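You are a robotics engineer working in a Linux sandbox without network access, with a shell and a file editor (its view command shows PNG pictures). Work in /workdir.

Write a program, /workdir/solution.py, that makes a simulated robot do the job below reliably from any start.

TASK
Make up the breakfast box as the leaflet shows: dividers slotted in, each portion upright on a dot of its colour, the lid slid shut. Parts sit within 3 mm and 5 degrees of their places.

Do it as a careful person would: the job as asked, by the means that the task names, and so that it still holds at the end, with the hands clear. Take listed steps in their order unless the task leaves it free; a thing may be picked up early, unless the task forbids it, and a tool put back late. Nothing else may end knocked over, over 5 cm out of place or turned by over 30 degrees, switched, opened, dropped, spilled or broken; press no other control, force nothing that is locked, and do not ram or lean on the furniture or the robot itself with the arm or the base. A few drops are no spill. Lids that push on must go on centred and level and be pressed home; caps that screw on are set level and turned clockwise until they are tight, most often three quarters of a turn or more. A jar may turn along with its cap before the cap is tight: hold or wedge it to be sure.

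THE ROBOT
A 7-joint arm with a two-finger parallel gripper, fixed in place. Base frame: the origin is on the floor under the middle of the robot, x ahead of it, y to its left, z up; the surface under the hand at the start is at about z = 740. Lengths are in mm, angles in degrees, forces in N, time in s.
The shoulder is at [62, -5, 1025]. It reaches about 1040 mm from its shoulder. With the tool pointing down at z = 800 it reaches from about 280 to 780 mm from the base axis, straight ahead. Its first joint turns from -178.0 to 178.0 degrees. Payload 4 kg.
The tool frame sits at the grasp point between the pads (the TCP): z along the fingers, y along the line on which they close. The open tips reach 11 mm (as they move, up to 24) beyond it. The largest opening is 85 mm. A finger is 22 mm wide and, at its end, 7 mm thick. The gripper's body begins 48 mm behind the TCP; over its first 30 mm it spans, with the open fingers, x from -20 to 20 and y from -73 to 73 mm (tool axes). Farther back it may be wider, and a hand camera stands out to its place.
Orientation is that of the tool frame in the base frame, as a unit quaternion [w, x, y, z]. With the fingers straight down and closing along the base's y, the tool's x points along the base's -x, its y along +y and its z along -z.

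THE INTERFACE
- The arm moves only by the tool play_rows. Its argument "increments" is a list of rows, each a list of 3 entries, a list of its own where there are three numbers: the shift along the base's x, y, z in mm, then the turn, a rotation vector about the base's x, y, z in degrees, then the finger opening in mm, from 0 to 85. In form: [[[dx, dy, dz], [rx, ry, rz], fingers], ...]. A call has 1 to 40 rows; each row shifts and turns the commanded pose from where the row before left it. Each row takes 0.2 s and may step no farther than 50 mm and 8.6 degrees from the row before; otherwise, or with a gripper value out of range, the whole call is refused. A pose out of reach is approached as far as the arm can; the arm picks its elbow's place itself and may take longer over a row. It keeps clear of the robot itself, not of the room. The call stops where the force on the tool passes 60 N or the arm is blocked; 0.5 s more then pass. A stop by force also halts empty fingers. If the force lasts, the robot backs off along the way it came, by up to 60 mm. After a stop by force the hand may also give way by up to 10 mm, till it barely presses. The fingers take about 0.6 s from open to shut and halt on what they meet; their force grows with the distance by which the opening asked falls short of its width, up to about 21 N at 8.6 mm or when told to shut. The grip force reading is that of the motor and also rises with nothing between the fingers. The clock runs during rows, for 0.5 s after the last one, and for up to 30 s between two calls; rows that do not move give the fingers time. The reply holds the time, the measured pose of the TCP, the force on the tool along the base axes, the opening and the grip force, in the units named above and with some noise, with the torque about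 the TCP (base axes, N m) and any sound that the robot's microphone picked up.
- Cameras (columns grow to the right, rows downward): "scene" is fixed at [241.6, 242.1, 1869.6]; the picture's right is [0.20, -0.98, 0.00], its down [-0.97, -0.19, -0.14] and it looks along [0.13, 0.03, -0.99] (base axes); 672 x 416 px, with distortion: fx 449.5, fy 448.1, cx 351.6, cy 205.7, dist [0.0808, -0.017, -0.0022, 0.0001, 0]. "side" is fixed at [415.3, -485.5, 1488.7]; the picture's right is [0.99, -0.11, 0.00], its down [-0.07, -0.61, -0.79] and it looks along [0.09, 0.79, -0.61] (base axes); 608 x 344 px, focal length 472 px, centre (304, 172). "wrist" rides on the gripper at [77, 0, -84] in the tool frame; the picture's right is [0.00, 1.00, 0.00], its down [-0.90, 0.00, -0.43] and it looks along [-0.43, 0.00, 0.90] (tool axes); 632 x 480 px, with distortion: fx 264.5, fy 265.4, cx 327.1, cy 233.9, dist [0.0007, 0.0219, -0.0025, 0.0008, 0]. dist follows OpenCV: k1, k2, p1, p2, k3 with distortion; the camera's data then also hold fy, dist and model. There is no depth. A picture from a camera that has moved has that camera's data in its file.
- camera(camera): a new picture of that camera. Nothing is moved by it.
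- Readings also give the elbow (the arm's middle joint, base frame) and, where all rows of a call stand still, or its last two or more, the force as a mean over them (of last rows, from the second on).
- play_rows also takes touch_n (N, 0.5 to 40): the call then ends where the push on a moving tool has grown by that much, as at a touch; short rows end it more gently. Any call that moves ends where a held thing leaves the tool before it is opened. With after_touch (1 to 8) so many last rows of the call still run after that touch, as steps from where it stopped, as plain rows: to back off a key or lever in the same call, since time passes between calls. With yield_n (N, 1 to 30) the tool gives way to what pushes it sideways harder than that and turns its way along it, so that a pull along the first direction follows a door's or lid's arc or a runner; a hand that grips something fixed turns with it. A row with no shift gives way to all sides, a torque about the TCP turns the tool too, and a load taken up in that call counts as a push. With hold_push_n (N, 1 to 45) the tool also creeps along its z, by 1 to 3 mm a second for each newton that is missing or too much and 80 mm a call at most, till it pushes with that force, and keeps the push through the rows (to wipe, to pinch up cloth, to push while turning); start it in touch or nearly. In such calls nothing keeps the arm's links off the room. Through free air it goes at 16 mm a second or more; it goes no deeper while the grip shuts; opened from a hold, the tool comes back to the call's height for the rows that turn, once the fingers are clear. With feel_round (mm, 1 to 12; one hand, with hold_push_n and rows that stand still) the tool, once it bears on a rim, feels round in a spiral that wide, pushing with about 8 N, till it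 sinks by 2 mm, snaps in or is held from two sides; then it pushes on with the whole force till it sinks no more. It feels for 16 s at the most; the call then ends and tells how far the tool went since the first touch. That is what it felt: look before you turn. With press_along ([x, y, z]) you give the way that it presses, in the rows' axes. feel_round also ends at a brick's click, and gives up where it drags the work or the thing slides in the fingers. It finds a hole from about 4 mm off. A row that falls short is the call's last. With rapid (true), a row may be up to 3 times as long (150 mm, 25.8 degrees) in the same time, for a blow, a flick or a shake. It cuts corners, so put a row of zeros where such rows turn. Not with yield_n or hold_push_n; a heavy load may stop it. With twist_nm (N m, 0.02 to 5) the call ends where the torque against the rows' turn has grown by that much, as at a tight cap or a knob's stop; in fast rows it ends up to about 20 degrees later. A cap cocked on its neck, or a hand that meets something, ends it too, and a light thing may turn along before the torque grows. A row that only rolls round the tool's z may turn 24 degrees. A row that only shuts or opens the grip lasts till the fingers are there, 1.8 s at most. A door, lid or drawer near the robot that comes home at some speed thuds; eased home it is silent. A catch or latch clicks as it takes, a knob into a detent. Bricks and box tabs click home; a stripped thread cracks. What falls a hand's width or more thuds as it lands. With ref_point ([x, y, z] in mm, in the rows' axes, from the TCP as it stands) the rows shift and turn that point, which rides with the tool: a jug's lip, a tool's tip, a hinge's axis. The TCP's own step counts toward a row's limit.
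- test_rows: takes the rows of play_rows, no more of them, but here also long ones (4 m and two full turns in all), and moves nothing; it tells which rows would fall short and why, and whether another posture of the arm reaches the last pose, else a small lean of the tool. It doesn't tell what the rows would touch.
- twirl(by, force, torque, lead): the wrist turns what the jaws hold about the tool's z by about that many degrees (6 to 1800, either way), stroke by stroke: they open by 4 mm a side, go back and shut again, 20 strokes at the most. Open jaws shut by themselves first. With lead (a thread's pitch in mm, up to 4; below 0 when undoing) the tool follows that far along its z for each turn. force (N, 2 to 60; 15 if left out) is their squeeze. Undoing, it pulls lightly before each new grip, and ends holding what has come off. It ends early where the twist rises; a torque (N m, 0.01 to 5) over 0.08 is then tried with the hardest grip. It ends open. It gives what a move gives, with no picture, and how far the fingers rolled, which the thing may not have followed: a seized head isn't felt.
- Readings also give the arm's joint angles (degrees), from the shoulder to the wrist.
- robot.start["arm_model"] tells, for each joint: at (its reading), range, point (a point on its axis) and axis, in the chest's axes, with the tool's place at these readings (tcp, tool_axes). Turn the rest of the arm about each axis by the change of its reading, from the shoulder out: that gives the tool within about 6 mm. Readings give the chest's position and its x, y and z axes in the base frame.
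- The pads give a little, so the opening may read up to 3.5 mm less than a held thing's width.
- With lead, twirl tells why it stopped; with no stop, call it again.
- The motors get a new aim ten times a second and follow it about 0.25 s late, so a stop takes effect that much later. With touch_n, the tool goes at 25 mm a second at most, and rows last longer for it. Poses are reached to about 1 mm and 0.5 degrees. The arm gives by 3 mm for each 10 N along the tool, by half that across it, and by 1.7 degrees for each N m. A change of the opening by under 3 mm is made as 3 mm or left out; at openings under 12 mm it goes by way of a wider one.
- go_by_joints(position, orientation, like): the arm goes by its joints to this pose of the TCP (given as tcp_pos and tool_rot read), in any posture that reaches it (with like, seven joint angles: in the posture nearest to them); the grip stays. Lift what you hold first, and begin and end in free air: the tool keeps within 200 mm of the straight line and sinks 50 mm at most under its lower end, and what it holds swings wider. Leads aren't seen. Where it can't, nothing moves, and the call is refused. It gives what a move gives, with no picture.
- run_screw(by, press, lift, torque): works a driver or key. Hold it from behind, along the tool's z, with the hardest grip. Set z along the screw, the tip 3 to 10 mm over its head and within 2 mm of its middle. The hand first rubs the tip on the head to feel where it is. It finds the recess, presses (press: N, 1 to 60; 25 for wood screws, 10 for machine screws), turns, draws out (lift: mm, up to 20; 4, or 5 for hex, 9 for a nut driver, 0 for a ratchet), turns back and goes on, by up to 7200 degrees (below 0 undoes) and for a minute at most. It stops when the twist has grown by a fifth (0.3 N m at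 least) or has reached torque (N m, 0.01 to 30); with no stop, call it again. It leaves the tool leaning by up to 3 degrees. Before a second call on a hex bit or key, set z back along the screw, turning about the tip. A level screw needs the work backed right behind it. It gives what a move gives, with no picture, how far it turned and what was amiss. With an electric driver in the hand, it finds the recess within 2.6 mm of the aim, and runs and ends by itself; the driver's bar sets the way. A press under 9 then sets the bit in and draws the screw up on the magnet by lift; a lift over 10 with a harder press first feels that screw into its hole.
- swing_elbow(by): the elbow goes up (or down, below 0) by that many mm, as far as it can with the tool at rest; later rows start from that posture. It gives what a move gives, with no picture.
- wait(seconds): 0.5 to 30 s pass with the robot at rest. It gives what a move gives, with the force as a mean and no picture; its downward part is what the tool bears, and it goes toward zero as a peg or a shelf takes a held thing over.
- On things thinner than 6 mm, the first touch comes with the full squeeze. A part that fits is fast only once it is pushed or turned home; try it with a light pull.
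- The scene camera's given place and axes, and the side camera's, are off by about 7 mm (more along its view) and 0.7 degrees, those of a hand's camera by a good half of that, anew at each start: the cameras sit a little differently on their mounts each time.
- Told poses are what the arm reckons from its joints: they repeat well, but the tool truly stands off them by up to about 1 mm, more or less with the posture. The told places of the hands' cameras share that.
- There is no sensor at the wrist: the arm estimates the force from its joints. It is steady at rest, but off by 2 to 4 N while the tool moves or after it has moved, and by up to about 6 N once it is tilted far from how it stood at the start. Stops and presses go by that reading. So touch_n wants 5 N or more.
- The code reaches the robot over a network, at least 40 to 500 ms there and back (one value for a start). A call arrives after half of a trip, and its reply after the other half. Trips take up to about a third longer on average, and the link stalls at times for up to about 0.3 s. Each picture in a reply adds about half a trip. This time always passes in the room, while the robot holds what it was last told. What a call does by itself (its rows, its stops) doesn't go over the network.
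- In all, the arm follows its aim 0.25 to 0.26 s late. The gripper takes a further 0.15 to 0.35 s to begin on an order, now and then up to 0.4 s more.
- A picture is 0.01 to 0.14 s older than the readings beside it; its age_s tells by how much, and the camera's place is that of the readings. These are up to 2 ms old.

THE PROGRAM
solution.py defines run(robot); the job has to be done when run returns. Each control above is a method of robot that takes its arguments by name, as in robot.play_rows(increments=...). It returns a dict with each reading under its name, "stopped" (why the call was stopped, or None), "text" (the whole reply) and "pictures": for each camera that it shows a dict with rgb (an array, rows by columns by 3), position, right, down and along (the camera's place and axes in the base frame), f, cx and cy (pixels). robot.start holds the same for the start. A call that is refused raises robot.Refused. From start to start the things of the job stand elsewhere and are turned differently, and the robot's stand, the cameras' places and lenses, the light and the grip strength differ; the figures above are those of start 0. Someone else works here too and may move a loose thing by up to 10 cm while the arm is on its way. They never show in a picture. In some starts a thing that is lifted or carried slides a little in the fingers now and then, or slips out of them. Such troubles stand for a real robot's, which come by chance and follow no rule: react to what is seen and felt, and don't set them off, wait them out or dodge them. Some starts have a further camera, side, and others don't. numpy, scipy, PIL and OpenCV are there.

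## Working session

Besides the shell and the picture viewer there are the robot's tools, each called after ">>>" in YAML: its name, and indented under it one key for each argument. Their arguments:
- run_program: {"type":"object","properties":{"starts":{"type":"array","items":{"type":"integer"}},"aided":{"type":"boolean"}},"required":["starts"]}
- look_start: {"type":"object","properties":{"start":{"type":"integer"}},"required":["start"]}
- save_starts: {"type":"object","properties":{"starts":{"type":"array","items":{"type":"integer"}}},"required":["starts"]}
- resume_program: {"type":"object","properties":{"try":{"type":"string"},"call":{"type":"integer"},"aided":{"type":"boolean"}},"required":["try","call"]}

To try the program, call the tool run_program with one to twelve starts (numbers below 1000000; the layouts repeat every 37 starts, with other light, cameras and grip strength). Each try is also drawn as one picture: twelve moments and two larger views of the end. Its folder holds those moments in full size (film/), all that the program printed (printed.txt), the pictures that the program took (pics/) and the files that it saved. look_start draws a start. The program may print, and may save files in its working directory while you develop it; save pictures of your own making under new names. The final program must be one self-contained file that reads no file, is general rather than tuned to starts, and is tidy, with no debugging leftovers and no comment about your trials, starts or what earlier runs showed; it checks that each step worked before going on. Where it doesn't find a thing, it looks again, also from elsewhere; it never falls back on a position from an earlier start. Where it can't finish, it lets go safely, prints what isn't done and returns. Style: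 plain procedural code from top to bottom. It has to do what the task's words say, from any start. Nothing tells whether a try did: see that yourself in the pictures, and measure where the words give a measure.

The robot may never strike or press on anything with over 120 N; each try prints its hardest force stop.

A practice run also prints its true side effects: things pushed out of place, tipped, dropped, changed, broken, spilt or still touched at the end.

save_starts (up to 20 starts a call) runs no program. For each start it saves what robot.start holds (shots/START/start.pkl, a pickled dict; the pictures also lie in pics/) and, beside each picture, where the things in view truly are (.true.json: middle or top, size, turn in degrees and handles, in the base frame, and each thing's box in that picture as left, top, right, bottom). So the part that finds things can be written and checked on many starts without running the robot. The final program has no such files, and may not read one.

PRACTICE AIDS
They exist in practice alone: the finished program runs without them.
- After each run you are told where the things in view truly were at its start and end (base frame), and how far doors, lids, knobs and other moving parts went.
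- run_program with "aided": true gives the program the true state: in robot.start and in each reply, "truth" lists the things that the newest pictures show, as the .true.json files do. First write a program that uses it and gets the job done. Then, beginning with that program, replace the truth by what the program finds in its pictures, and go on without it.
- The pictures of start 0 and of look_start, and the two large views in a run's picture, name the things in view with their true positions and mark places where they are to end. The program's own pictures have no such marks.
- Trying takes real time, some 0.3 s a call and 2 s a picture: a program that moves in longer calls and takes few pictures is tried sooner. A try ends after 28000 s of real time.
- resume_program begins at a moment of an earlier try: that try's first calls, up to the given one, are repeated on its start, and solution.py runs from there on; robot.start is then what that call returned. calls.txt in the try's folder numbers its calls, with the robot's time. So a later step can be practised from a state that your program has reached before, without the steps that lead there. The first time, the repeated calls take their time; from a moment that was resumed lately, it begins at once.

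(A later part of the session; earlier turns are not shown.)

>>> run_program:
  starts: [56,6,71,51]
  aided: true

```text
start 56: the program ran to its end; ended at 275 s after 160 calls; force stops 0; side effects: none; picture: runs/038_start56/film.png
truly, at the start (base frame, mm): long divider middle [406.0, 420.0, 770.0], turned -45.0 degrees; short divider middle [175.0, 688.0, 770.0], turned 45.0 degrees; short divider middle [204.0, 658.0, 770.0], turned 45.0 degrees; short divider middle [234.0, 629.0, 770.0], turned 45.0 degrees; short divider middle [264.0, 599.0, 770.0], turned 45.0 degrees; strawberry jam jar middle [683.0, 102.0, 772.0], turned -134.0 degrees; marmalade jar middle [830.0, 223.0, 772.0], turned 23.0 degrees; plum jam jar middle [786.0, 113.0, 759.0], turned 41.0 degrees; nut spread jar middle [499.0, 181.0, 772.0], turned -45.0 degrees; biscuit roll middle [665.0, 346.0, 772.0], turned -45.0 degrees; green tea tin middle [554.0, 133.0, 771.0], turned 120.0 degrees; ground coffee tin middle [815.0, 81.0, 762.0], turned -21.0 degrees; creamer tub middle [622.0, 266.0, 769.0], turned 170.0 degrees; creamer tub middle [612.0, 39.0, 769.0], turned 35.0 degrees; sugar drum middle [743.0, 264.0, 769.0], turned 10.0 degrees; sliding lid middle [339.0, 353.0, 760.0], turned -45.0 degrees
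truly, at the end (base frame, mm): long divider middle [381.0, 393.0, 756.0], turned -45.0 degrees; short divider middle [175.0, 688.0, 770.0], turned 45.0 degrees; short divider middle [204.0, 658.0, 770.0], turned 45.0 degrees; short divider middle [234.0, 629.0, 770.0], turned 45.0 degrees; short divider middle [264.0, 599.0, 770.0], turned 45.0 degrees; strawberry jam jar middle [683.0, 102.0, 772.0], turned -134.0 degrees; marmalade jar middle [830.0, 223.0, 772.0], turned 23.0 degrees; plum jam jar middle [786.0, 113.0, 759.0], turned 41.0 degrees; nut spread jar middle [499.0, 181.0, 772.0], turned -45.0 degrees; biscuit roll middle [665.0, 346.0, 772.0], turned -45.0 degrees; green tea tin middle [554.0, 133.0, 771.0], turned 120.0 degrees; ground coffee tin middle [815.0, 81.0, 762.0], turned -21.0 degrees; creamer tub middle [622.0, 266.0, 769.0], turned 170.0 degrees; creamer tub middle [612.0, 39.0, 769.0], turned 35.0 degrees; sugar drum middle [743.0, 264.0, 769.0], turned 10.0 degrees; sliding lid middle [339.0, 353.0, 760.0], turned -45.0 degrees
s0 Trouble: the fingers met something on their way down
s0 Trouble: the fingers met something on their way down
s0 Trouble: the fingers met something on their way down
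s0 Trouble: the fingers met something on their way down
s0 Not done: the long divider, short divider 1, short divider 2, short divider 3, short divider 4, the red portion, the orange portion, the purple portion, the brown portion, the yellow portion, the green portion, the black portion, the white portion, the white portion, the pink portion, the lid

start 6: the program ran to its end; ended at 440 s after 291 calls; force stops 0; side effects: none; picture: runs/038_start6/film.png
truly, at the start (base frame, mm): long divider middle [441.0, 455.0, 770.0], turned -45.0 degrees; short divider middle [210.0, 723.0, 770.0], turned 45.0 degrees; short divider middle [240.0, 694.0, 770.0], turned 45.0 degrees; short divider middle [270.0, 664.0, 770.0], turned 45.0 degrees; short divider middle [299.0, 634.0, 770.0], turned 45.0 degrees; strawberry jam jar middle [645.0, 216.0, 772.0], turned -45.0 degrees; marmalade jar middle [689.0, 73.0, 772.0], turned 11.0 degrees; plum jam jar middle [786.0, 106.0, 759.0], turned -131.0 degrees; nut spread jar middle [564.0, 184.0, 772.0], turned -169.0 degrees; biscuit roll middle [706.0, 183.0, 772.0], turned -37.0 degrees; green tea tin middle [875.0, 198.0, 762.0], turned -42.0 degrees; ground coffee tin middle [762.0, 237.0, 771.0], turned -16.0 degrees; creamer tub middle [635.0, 120.0, 769.0], turned -122.0 degrees; creamer tub middle [682.0, 328.0, 769.0], turned -54.0 degrees; sugar drum middle [597.0, 254.0, 769.0], turned -24.0 degrees; sliding lid middle [375.0, 389.0, 760.0], turned -45.0 degrees
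truly, at the end (base frame, mm): long divider middle [511.0, 525.0, 772.0], turned -45.0 degrees; short divider middle [210.0, 723.0, 770.0], turned 45.0 degrees; short divider middle [240.0, 694.0, 770.0], turned 45.0 degrees; short divider middle [270.0, 664.0, 770.0], turned 45.0 degrees; short divider middle [357.0, 619.0, 766.0], turned 52.0 degrees; strawberry jam jar middle [645.0, 216.0, 772.0], turned -45.0 degrees; marmalade jar middle [689.0, 73.0, 772.0], turned 11.0 degrees; plum jam jar middle [786.0, 106.0, 759.0], turned -131.0 degrees; nut spread jar middle [564.0, 184.0, 772.0], turned -169.0 degrees; biscuit roll middle [706.0, 183.0, 772.0], turned -37.0 degrees; green tea tin middle [875.0, 198.0, 762.0], turned -42.0 degrees; ground coffee tin middle [762.0, 237.0, 771.0], turned -16.0 degrees; creamer tub middle [635.0, 120.0, 769.0], turned -122.0 degrees; creamer tub middle [682.0, 328.0, 769.0], turned -54.0 degrees; sugar drum middle [597.0, 254.0, 769.0], turned -24.0 degrees; sliding lid middle [375.0, 389.0, 760.0], turned -45.0 degrees
s0 Trouble: the fallen divider was not found
s1 Trouble: the fallen divider cannot be taken
s1 Trouble: the fallen divider cannot be taken
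s1 Trouble: the fallen divider cannot be taken
s1 Trouble: the fallen divider cannot be taken
s1 Not done: short divider 1, short divider 2, short divider 3, short divider 4, the red portion, the orange portion, the purple portion, the brown portion, the yellow portion, the green portion, the black portion, the white portion, the white portion, the pink portion, the lid

start 71: the program crashed; ended at 303 s after 215 calls; force stops 0; side effects: none; picture: runs/038_start71/film.png
truly, at the start (base frame, mm): long divider middle [406.0, 420.0, 770.0], turned -45.0 degrees; short divider middle [175.0, 688.0, 770.0], turned 45.0 degrees; short divider middle [204.0, 658.0, 770.0], turned 45.0 degrees; short divider middle [234.0, 629.0, 770.0], turned 45.0 degrees; short divider middle [264.0, 599.0, 770.0], turned 45.0 degrees; strawberry jam jar middle [723.0, 275.0, 772.0], turned 112.0 degrees; marmalade jar middle [572.0, 158.0, 772.0], turned -163.0 degrees; plum jam jar middle [602.0, 291.0, 772.0], turned -118.0 degrees; nut spread jar middle [675.0, 190.0, 772.0], turned 166.0 degrees; biscuit roll middle [602.0, 58.0, 772.0], turned -133.0 degrees; green tea tin middle [691.0, 5.0, 758.0], turned 53.0 degrees; ground coffee tin middle [758.0, 57.0, 762.0], turned 20.0 degrees; creamer tub middle [662.0, 345.0, 769.0], turned -69.0 degrees; creamer tub middle [813.0, 167.0, 764.0], turned -85.0 degrees; sugar drum middle [680.0, 98.0, 769.0], turned 155.0 degrees; sliding lid middle [339.0, 354.0, 760.0], turned -45.0 degrees
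truly, at the end (base frame, mm): long divider middle [475.0, 490.0, 772.0], turned -45.0 degrees; short divider middle [175.0, 688.0, 770.0], turned 45.0 degrees; short divider middle [204.0, 658.0, 770.0], turned 45.0 degrees; short divider middle [234.0, 629.0, 770.0], turned 45.0 degrees; short divider middle [321.0, 583.0, 766.0], turned 48.0 degrees; strawberry jam jar middle [723.0, 275.0, 772.0], turned 112.0 degrees; marmalade jar middle [572.0, 158.0, 772.0], turned -163.0 degrees; plum jam jar middle [602.0, 291.0, 772.0], turned -118.0 degrees; nut spread jar middle [675.0, 190.0, 772.0], turned 166.0 degrees; biscuit roll middle [602.0, 58.0, 772.0], turned -133.0 degrees; green tea tin middle [691.0, 5.0, 758.0], turned 53.0 degrees; ground coffee tin middle [758.0, 57.0, 762.0], turned 20.0 degrees; creamer tub middle [662.0, 345.0, 769.0], turned -69.0 degrees; creamer tub middle [813.0, 167.0, 764.0], turned -85.0 degrees; sugar drum middle [680.0, 98.0, 769.0], turned 155.0 degrees; sliding lid middle [339.0, 354.0, 760.0], turned -45.0 degrees
s0 Trouble: the fallen divider was not found
Traceback (most recent call last):
  File "solution.py", line 2192, in run
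    _run(Spy(robot)); report()
    ~~~~^^^^^^^^^^^^
  File "solution.py", line 2113, in run
    if not attempt(*step):
           ~~~~~~~^^^^^^^
  File "solution.py", line 2187, in attempt
    return _attempt(step,*a)
  File "solution.py", line 2093, in attempt
    step(*arguments)
    ~~~~^^^^^^^^^^^^
  File "solution.py", line 1174, in slot_divider
    recover_divider(index)
    ~~~~~~~~~~~~~~~^^^^^^^
  File "solution.py", line 1360, in recover_divider
    at = bench.astray = find_astray(index)
                        ~~~~~~~~~~~^^^^^^^
  File "solution.py", line 1221, in find_astray
    debug("fit", at.p, share, "rise", math.degrees(math.asin(at.R[2, 2])), np.array([notch_contrast(views, way, index, seen_past(alike + others)) for way in ways]) * 10)
                                                   ~~~~~~~~~^^^^^^^^^^^^
ValueError: math domain error

start 51: the program ran to its end; ended at 437 s after 285 calls; force stops 0; side effects: none; picture: runs/038_start51/film.png
truly, at the start (base frame, mm): long divider middle [300.0, 385.0, 770.0], turned -45.0 degrees; short divider middle [69.0, 653.0, 770.0], turned 45.0 degrees; short divider middle [98.0, 623.0, 770.0], turned 45.0 degrees; short divider middle [128.0, 593.0, 770.0], turned 45.0 degrees; short divider middle [158.0, 564.0, 770.0], turned 45.0 degrees; strawberry jam jar middle [716.0, 97.0, 759.0], turned -139.0 degrees; marmalade jar middle [615.0, -7.0, 759.0], turned 45.0 degrees; plum jam jar middle [571.0, 223.0, 772.0], turned 51.0 degrees; nut spread jar middle [457.0, 110.0, 772.0], turned 105.0 degrees; biscuit roll middle [639.0, 90.0, 772.0], turned -69.0 degrees; green tea tin middle [708.0, 218.0, 771.0], turned 27.0 degrees; ground coffee tin middle [644.0, 286.0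, 771.0], turned 113.0 degrees; creamer tub middle [522.0, 75.0, 769.0], turned 0.0 degrees; creamer tub middle [497.0, 233.0, 769.0], turned 122.0 degrees; sugar drum middle [511.0, 158.0, 769.0], turned -102.0 degrees; sliding lid middle [233.0, 318.0, 760.0], turned -45.0 degrees
truly, at the end (base frame, mm): long divider middle [327.0, 357.0, 770.0], turned -45.0 degrees; short divider middle [69.0, 653.0, 770.0], turned 45.0 degrees; short divider middle [98.0, 623.0, 770.0], turned 45.0 degrees; short divider middle [128.0, 593.0, 770.0], turned 45.0 degrees; short divider middle [158.0, 564.0, 770.0], turned 45.0 degrees; strawberry jam jar middle [716.0, 97.0, 759.0], turned -139.0 degrees; marmalade jar middle [615.0, -7.0, 759.0], turned 45.0 degrees; plum jam jar middle [571.0, 223.0, 772.0], turned 51.0 degrees; nut spread jar middle [457.0, 110.0, 772.0], turned 105.0 degrees; biscuit roll middle [639.0, 90.0, 772.0], turned -69.0 degrees; green tea tin middle [708.0, 218.0, 771.0], turned 27.0 degrees; ground coffee tin middle [644.0, 286.0, 771.0], turned 113.0 degrees; creamer tub middle [522.0, 75.0, 769.0], turned 0.0 degrees; creamer tub middle [497.0, 233.0, 769.0], turned 122.0 degrees; sugar drum middle [511.0, 158.0, 769.0], turned -102.0 degrees; sliding lid middle [233.0, 318.0, 760.0], turned -45.0 degrees
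s0 Trouble: the arm did not get where it should: it fell short
s0 Trouble: the arm did not get where it should: it fell short
s0 Trouble: the arm did not get where it should: it fell short
s0 Trouble: the arm did not get where it should: it fell short
s0 Not done: the long divider, short divider 1, short divider 2, short divider 3, short divider 4, the red portion, the orange portion, the purple portion, the brown portion, the yellow portion, the green portion, the black portion, the white portion, the white portion, the pink portion, the lid
```

```bash
cd /workdir && ls runs | tail -8 && wc -l src/*.py && cat build.sh
```

```text
034_start56
035_start56
036_start56
037_start56
038_start51
038_start56
038_start6
038_start71
   80 src/00_head.py
   66 src/10_geom.py
  210 src/20_arm.py
   53 src/25_clear.py
  281 src/30_cam.py
  196 src/40_box.py
  112 src/45_hunt.py
  189 src/50_dividers.py
  191 src/55_fallen.py
  250 src/60_portion_sight.py
  228 src/70_portions.py
  230 src/80_lid.py
   30 src/90_run.py
 2116 total
#!/bin/sh
# concatenates the source parts (and optionally a dev file that overrides run) into solution.py
cd /workdir; cat src/*.py $@ > solution.py; python3 -m py_compile solution.py
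```

```bash
cd /workdir && cat src/00_head.py src/10_geom.py src/20_arm.py src/25_clear.py
```

```text
"""Make up the breakfast box: dividers, back row, front row, sliding lid.

Lengths are in mm and angles in degrees. Once the box is found, all poses are
in the bench frame: the origin is in the middle of the box's floor as it first
stood, x runs along the box toward the end where the lid goes in, y toward the
back row, z up.
"""
import functools
import itertools
import math
from types import SimpleNamespace

import cv2
import numpy as np
from scipy.ndimage import gaussian_filter1d, map_coordinates
from scipy.optimize import least_squares, linear_sum_assignment
from scipy.spatial.transform import Rotation

# The box and its parts.
FLOOR_IN_BASE = 755.2
MAT, TABLE = -6.0, -15.0
PITCH, DOT_RADIUS = 64.0, 19.0
INNER, WALL = np.array([158.0, 62.0]), 8.0
RIM, SILL = 61.5, 51.5
LONG, SHORT, THICK, HIGH = 315.0, 123.0, 4.0, 34.0
LONG_RACK, SHORT_RACK, RACK_HEIGHT = np.array([180.0, 28.0]), np.array([80.0, 41.5]), 14.0
LID, HANDLE = np.array([324.0, 131.0, 5.0]), np.array([48.0, 15.0, 18.0])
GROOVE, LID_PLAY, LID_SHUT = 52.0, 0.8, 4.0
MOUTH = INNER[0] + WALL

# The dots in the leaflet's order: the back row, then the front row.
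COLOURS = ["red", "orange", "purple", "brown", "yellow",
           "green", "black", "white", "white", "pink"]
DOTS = np.array([[(i - 2) * PITCH, side * PITCH / 2, 0.0]
                 for side in (1, -1) for i in range(5)])

# How each dot differs from the wood around it, in lightness, redness and yellowness.
DOT_SHADES = {"red": (-0.38, 0.5, -0.05), "orange": (-0.21, 0.14, 0.3), "purple": (-0.39, 0.09, -0.48),
              "brown": (-0.41, 0.08, -0.11), "yellow": (-0.03, 0.0, 0.3), "green": (-0.44, -0.52, -0.23),
              "black": (-0.85, -0.12, -0.35), "white": (0.32, -0.15, -0.39), "pink": (0.09, 0.13, -0.27)}

# Each surface's palest and deepest tone, against white and the picture's middle lightness.
TONES = {"red": ((0.15, 0.35, 0.13), (-0.7, 1.25, 0.63)), "orange": ((0.3, 0.38, 0.52), (-0.35, 0.66, 1.6)),
         "purple": ((0.1, 0.12, -0.12), (-0.6, 0.5, -0.45)), "brown": ((-0.1, 0.16, 0.16), (-0.75, 0.35, 0.46)),
         "yellow": ((0.35, 0.09, 0.52), (-0.1, 0.15, 1.35)), "green": ((0.1, -0.2, 0.05), (-0.55, -0.6, 0.15)),
         "black": ((-0.1, -0.02, -0.04), (-1.4, 0.03, 0.02)), "white": ((0.75, -0.02, -0.04), (0.2, -0.04, -0.06)),
         "pink": ((0.5, 0.24, -0.02), (-0.1, 0.39, 0.02)), "mat": ((0.05, -0.13, -0.21), (-0.3, -0.21, -0.33)),
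         "wood": ((0.35, 0.11, 0.25), (-0.1, 0.18, 0.4), (0.45, 0.12, 0.38), (-0.5, 0.27, 0.75))}

# The portions: radius and height by colour. Those in JARS have a white label and a rounded foot.
PORTIONS = {"red": (19.0, 46.0), "orange": (19.0, 46.0), "purple": (19.0, 46.0), "brown": (19.0, 46.0),
            "yellow": (18.5, 46.0), "green": (18.5, 44.0), "black": (18.5, 44.0),
            "white": (18.5, 40.0), "pink": (18.5, 40.0)}
JARS = ("red", "orange", "purple", "brown")
ROUNDING = {True: (1.5, 4.0), False: (0.5, 0.5)}
LABEL_EDGES = (-14.0, 2.8)
RELEASE = 3.5
PLAIN = 0.024

# The arm.
UPPER_ARM, FOREARM, WRIST_TO_TCP = 420.8, 314.3, 309.5
TRAVEL = 124.0
# Sections of a finger: how far behind the tip, how thick from the pad's face, half the width.
FINGER = ([(back, 7.3, 11.0) for back in np.arange(0, 37, 3.5)]
          + [(back, 13.5, 7.0) for back in np.arange(8, 37, 3.5)]
          + [(40, 17.0, 13), (45, 24.5, 14), (50, 29.0, 14), (55, 33.7, 14), (63, 33.7, 18), (71, 33.7, 20)])
# Spheres round the gripper's body, its camera and the wrist: x, y, z and radius in the tool frame.
BODY = np.array([(0, -20, -68, 24), (0, 20, -68, 24), (0, 0, -105, 44), (0, 0, -140, 48), (0, 0, -190, 52),
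                 (0, 0, -250, 60), (0, 0, -310, 72), (72, 0, -98, 32), (45, 0, -125, 30)], float)
X, Y, Z = np.eye(3)

arm = SimpleNamespace()
bench = SimpleNamespace(racks=[], racked=[], astray=None, dividers=0, packed=0, portions=[None] * len(COLOURS),
                        handled=set(), lid=None)


class Trouble(Exception):
    """A step that could not be done."""


# ---------------------------------------------------------------- geometry

def turn(vector):
    return Rotation.from_rotvec(vector, degrees=True).as_matrix()


def turn_of(R):
    return Rotation.from_matrix(R).as_rotvec(degrees=True)


def unit(v):
    return v / np.maximum(np.linalg.norm(v, axis=-1, keepdims=True), 1e-9)


def wrap(angle, period=360.0):
    return (angle + period / 2) % period - period / 2


def heading(v):
    return math.degrees(math.atan2(v[1], v[0]))


def level(angle):
    """The level unit vector with this heading."""
    return np.array([math.cos(math.radians(angle)), math.sin(math.radians(angle)), 0.0])


def angle_between(a, b):
    return math.degrees(math.atan2(np.linalg.norm(np.cross(a, b)), np.dot(a, b)))


def tool_down(yaw, tilt=0.0):
    """Fingers down, the camera toward yaw; a positive tilt points them that way too."""
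    return turn(Z * yaw) @ np.diag([1.0, -1.0, -1.0]) @ turn(Y * tilt)


def pose(p, R):
    return SimpleNamespace(p=np.array(p, float), R=np.array(R, float))


def chain(a, b):
    """Pose b, given in the frame of pose a, in a's own frame of reference."""
    return pose(a.p + a.R @ b.p, a.R @ b.R)


def inverse(a):
    return pose(-a.p @ a.R, a.R.T)


def shifted(a, shift):
    return pose(a.p + shift, a.R)


def nudged(a, x):
    """Pose a, shifted by x[:3] and turned by x[3:6] in its own axes."""
    return chain(a, pose(x[:3], turn(x[3:6])))


def place(a, points):
    return np.asarray(points) @ a.R.T + a.p


def local(a, points):
    return (np.asarray(points) - a.p) @ a.R


# --------------------------------------------------------------------- arm

def start_arm(robot):
    model = robot.start["arm_model"]
    arm.robot = robot
    arm.base = pose(np.zeros(3), np.eye(3))
    arm.shoulder = np.array(robot.start["chest position"]) + [*model["point"][0][:2], model["point"][1][2]]
    arm.opening = 85.0
    arm.camera_error = np.zeros(6)
    arm.gain = np.ones(3, np.float32)
    arm.mounts = []
    arm.held = None
    note(robot.start)
    arm.aim = arm.at
    note_mount(robot.start["pictures"]["wrist"])


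def note(reply):
    w, x, y, z = reply["tool_rot"]
    arm.reading = reply
    arm.at = chain(arm.base, pose(reply["tcp_pos"], Rotation.from_quat([x, y, z, w]).as_matrix()))
    arm.width = reply["gripper_width"]
    arm.force = arm.base.R @ reply["force"]


def use_frame(frame):
    """Reckon all poses from now on in this frame, which is given in the present one."""
    back = inverse(frame)
    arm.base, arm.aim, arm.at = (chain(back, a) for a in (arm.base, arm.aim, arm.at))


def shoulder():
    return place(arm.base, arm.shoulder)


def raised_arm(tool):
    """The upper arm and the forearm as vectors, with the elbow at its highest; None if out of reach."""
    span = tool.p - WRIST_TO_TCP * tool.R[:, 2] - shoulder()
    length = np.linalg.norm(span)
    if length > UPPER_ARM + FOREARM - 1 or math.hypot(*span[:2]) < 240:
        return None
    along = span / length
    foot = (UPPER_ARM ** 2 - FOREARM ** 2 + length ** 2) / (2 * length)
    upper = foot * along + math.sqrt(UPPER_ARM ** 2 - foot ** 2) * unit(Z - along * along[2])
    return upper, span - upper


def reach_margin(tool, least_bend=2.0):
    """Degrees left to the nearest limit of elbow and wrist with the elbow up; below 0 if out of reach.

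    The wrist has to stay bent downward: where it passes through straight, it flips.
    """
    z, links = tool.R[:, 2], raised_arm(tool)
    if links is None:
        return -90.0
    upper, fore = links
    elbow, wrist = angle_between(upper, fore), angle_between(fore, z)
    roll = angle_between(np.cross(z, np.cross(fore, z)), tool.R[:, 0])
    bend = math.degrees(math.atan2(np.cross(fore, z) @ unit(np.cross(upper, fore)), fore @ z))
    return min(elbow - 28, 135 - elbow, wrist - 20, 108 - wrist, 150 - roll, bend - least_bend)


def swing_and_yaw(tool, roll=0.0):
    """The tool's lean and its yaw, the yaw unwrapped so that the last joint lies near roll."""
    z = tool.R[:, 2]
    swing = unit(np.cross(-Z, z)) * angle_between(-Z, z)
    ahead = heading(arm.base.R[:, 0])
    outward = ahead + wrap(heading(tool.p - WRIST_TO_TCP * z - shoulder()) - ahead)
    return swing, outward + roll + wrap(heading(turn(-swing) @ tool.R[:, 0]) - outward - roll)


def play(rows, **options):
    """Play rows of (shift, turn, opening); returns why they were stopped, or None."""
    for first in range(0, len(rows), 40):
        batch = rows[first:first + 40]
        note(arm.robot.play_rows(
            increments=[[(s @ arm.base.R).tolist(), (t @ arm.base.R).tolist(), min(float(g), 85.0)]
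                        for s, t, g in batch],
            **options))
        for shift, rotation, arm.opening in batch:
            arm.aim = pose(arm.aim.p + shift, turn(rotation) @ arm.aim.R)
        stopped, error = arm.reading["stopped"], chain(inverse(arm.aim), arm.at)
        debug_lag(error)
        if np.linalg.norm(error.p) > 7 + 0.3 * np.linalg.norm(arm.force) or np.linalg.norm(turn_of(error.R)) > 5:
            stopped = stopped or "it fell short"
        if stopped:
            arm.aim = arm.at
        if arm.held and ("left the tool" in (stopped or "") or arm.width < arm.held.width - 5):
            name, arm.held = arm.held.name, None
            raise Trouble(f"the {name} slipped out of the fingers")
        if stopped:
            return stopped
    return None


def rows_to(goal, start, opening, step, swivel):
    roll = arm.reading["joint angles"][6]
    swing0, yaw0 = swing_and_yaw(start, roll if start is arm.aim else 0.0)
    swing1, yaw1 = swing_and_yaw(goal)
    count = max(1, math.ceil(np.linalg.norm(goal.p - start.p) / step),
                math.ceil((abs(yaw1 - yaw0) + np.linalg.norm(swing1 - swing0)) / swivel))
    path = [turn(swing0 + (swing1 - swing0) * k) @ tool_down(yaw0 + (yaw1 - yaw0) * k)
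            for k in np.linspace(0, 1, count + 1)]
    return [((goal.p - start.p) / count, turn_of(b @ a.T), opening) for a, b in zip(path, path[1:])]


def move(*goals, opening=None, step=40.0, swivel=8.0, **options):
    """Move the tool through these poses along straight lines; returns why it was stopped, or None."""
    opening = arm.opening if opening is None else opening
    rows = []
    for start, goal in zip((arm.aim, *goals), goals):
        rows += rows_to(goal, start, opening, step, swivel)
    return play(rows, **options)


def raise_elbow():
    """Keep the elbow up, away from the furniture."""
    links = raised_arm(arm.aim)
    if links:
        sag = (shoulder() + links[0] - place(arm.base, arm.reading["elbow"]))[2]
        if sag > 12:
            note(arm.robot.swing_elbow(by=float(sag)))


def unwind():
    """High over the table, take up the usual posture again: elbow up, wrist bent down and not rolled."""
    move(shifted(arm.aim, Z * max(0.0, 200 - arm.aim.p[2])), step=20.0)
    ahead = heading(np.array([150.0, -120.0, 0.0]) - shoulder())
    tool = pose(shoulder() * [1, 1, 0] + 540 * level(ahead) + Z * 300, tool_down(ahead, 15.0))
    move(pose(tool.p, tool_down(heading(arm.aim.R[:, 0]))))
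    raise_elbow()
    told = chain(inverse(arm.base), tool)
    x, y, z, w = Rotation.from_matrix(told.R).as_quat()
    note(arm.robot.go_by_joints(position=told.p.tolist(), orientation=[w, x, y, z],
                                like=[heading(told.p - arm.shoulder), 10, 0, 95, 0, 60, 0]))
    arm.aim = arm.at


def travel(goal, opening=None):
    """Go up, across and down to a pose, and get there in the usual posture."""
    for again in (True, False):
        height = max(TRAVEL, min(arm.aim.p[2], goal.p[2]))
        way = [shifted(a, Z * (height - a.p[2])) for a in (arm.aim, goal) if a.p[2] < height - 1]
        if np.linalg.norm(goal.p - arm.aim.p) < 12:
            way = []
        stopped = move(*way, goal, opening=opening)
        if not stopped and arm.reading["joint angles"][5] > 0:
            return raise_elbow()
        debug("unwind", stopped, arm.reading["joint angles"])
        if again:
            unwind()
    raise Trouble(f"the arm did not get where it should: {stopped or 'its wrist flipped'}")


def set_fingers(opening):
    still = np.zeros(3)
    return play([(still, still, opening)] * 2)


def settle():
    """Let the arm come to rest, and bring the reckoned aim toward the measured pose."""
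    note(arm.robot.wait(seconds=0.5))
    error = chain(inverse(arm.aim), arm.at)
    arm.aim = nudged(arm.aim, 0.3 * np.r_[error.p, turn_of(error.R)])


def lower(goal, height, force, way=Z):
    """Come down to a pose, at last against this way and feeling for a touch; True if kept from it."""
    near = shifted(goal, way * height)
    stopped = (move(shifted(near, Z * max(0.0, (arm.aim.p - near.p)[2])), near, step=15.0)
               or move(goal, step=4.0, touch_n=force))
    return bool(stopped) and (arm.at.p - goal.p) @ way > 2.0


def grasp(name, solid, width, opening):
    """Shut the fingers on a thing of this width; solid is its shape in the tool's frame."""
    set_fingers(opening)
    if abs(arm.width - width) > 4.5:
        raise Trouble(f"the {name} was missed")
    arm.held = SimpleNamespace(name=name, width=arm.width, origin=arm.aim, **vars(solid))


def release(gap):
    """Open the fingers by this much and draw them up."""
    opening, arm.held = arm.held.width + gap, None
    set_fingers(opening)
    move(shifted(arm.aim, Z * 40), step=6.0)


def free_hand():
    """Put a held thing back where it was taken, and bring the hand up and open."""
    if arm.held:
        origin = arm.held.origin
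        travel(shifted(origin, Z * 70))
        lower(origin, 35.0, 10.0)
        release(6.0)
    move(shifted(arm.aim, Z * max(0.0, TRAVEL - arm.aim.p[2])), step=15.0)
    set_fingers(85.0)


def tool_for(at):
    """The tool's pose that brings the held thing to this pose."""
    return chain(at, inverse(arm.held.pose))


def tip_reach(opening):
    """How far the fingertips stand out beyond the TCP."""
    return float(np.interp(opening, [0, 20, 40, 60, 85], [23.6, 23.7, 22.0, 18.7, 10.7]))


# --------------------------------------------------------------- clearance

def block(frame, centre, size):
    return SimpleNamespace(pose=chain(frame, pose(centre, np.eye(3))), half=np.array(size) / 2, round=False)


def can(frame, radius, height):
    return SimpleNamespace(pose=frame, half=np.array([radius, radius, height / 2]), round=True)


def held_solids(tool):
    """What the hand holds, with the tool at this pose."""
    if arm.held is None:
        return []
    return [SimpleNamespace(pose=chain(tool, arm.held.pose), half=arm.held.half, round=arm.held.round)]


def distance_to(solid, points):
    inside = local(solid.pose, points)
    if solid.round:
        beyond = np.stack([np.hypot(inside[..., 0], inside[..., 1]), np.abs(inside[..., 2])], -1) - solid.half[1:]
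    else:
        beyond = np.abs(inside) - solid.half
    return np.linalg.norm(np.maximum(beyond, 0), axis=-1) + np.minimum(beyond.max(axis=-1), 0)


@functools.lru_cache(maxsize=None)
def hand_spheres(opening):
    tip = tip_reach(opening)
    fingers = [(x, side * (opening / 2 + out), tip - back, 0.0) for back, thick, half in FINGER
               for side in (1, -1) for out in (0.0, thick) for x in np.linspace(-half, half, 5)]
    return np.vstack([fingers, BODY])


def clearance(tool, opening, solids, ground=MAT):
    """The least gap between the hand and these solids, the ground, the leaflet, or the walls and cabinet."""
    spheres = hand_spheres(opening)
    points, radii = place(tool, spheres[:, :3]), spheres[:, 3]
    x, y, z = points.T
    gaps = [z - np.where(radii > 0, MAT + 20, ground),
            np.where(np.abs(x) < 300, 95.0, 135.0) + 0.2 * np.minimum(z, 350.0) - y,
            x + 520.0,
            np.hypot(np.maximum(560.0 - x, 0), np.maximum(195.0 - z, 0))]
    gaps += [distance_to(solid, points) for solid in solids]
    return float(np.min(np.min(gaps, axis=0) - radii))


def reachable(tool):
    """Whether the arm can take this pose and also go straight up from it to travel."""
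    above = shifted(tool, Z * max(0.0, TRAVEL - tool.p[2]))
    return min(reach_margin(tool), reach_margin(above)) > 0 and clearance(above, 85.0, []) > 5
```

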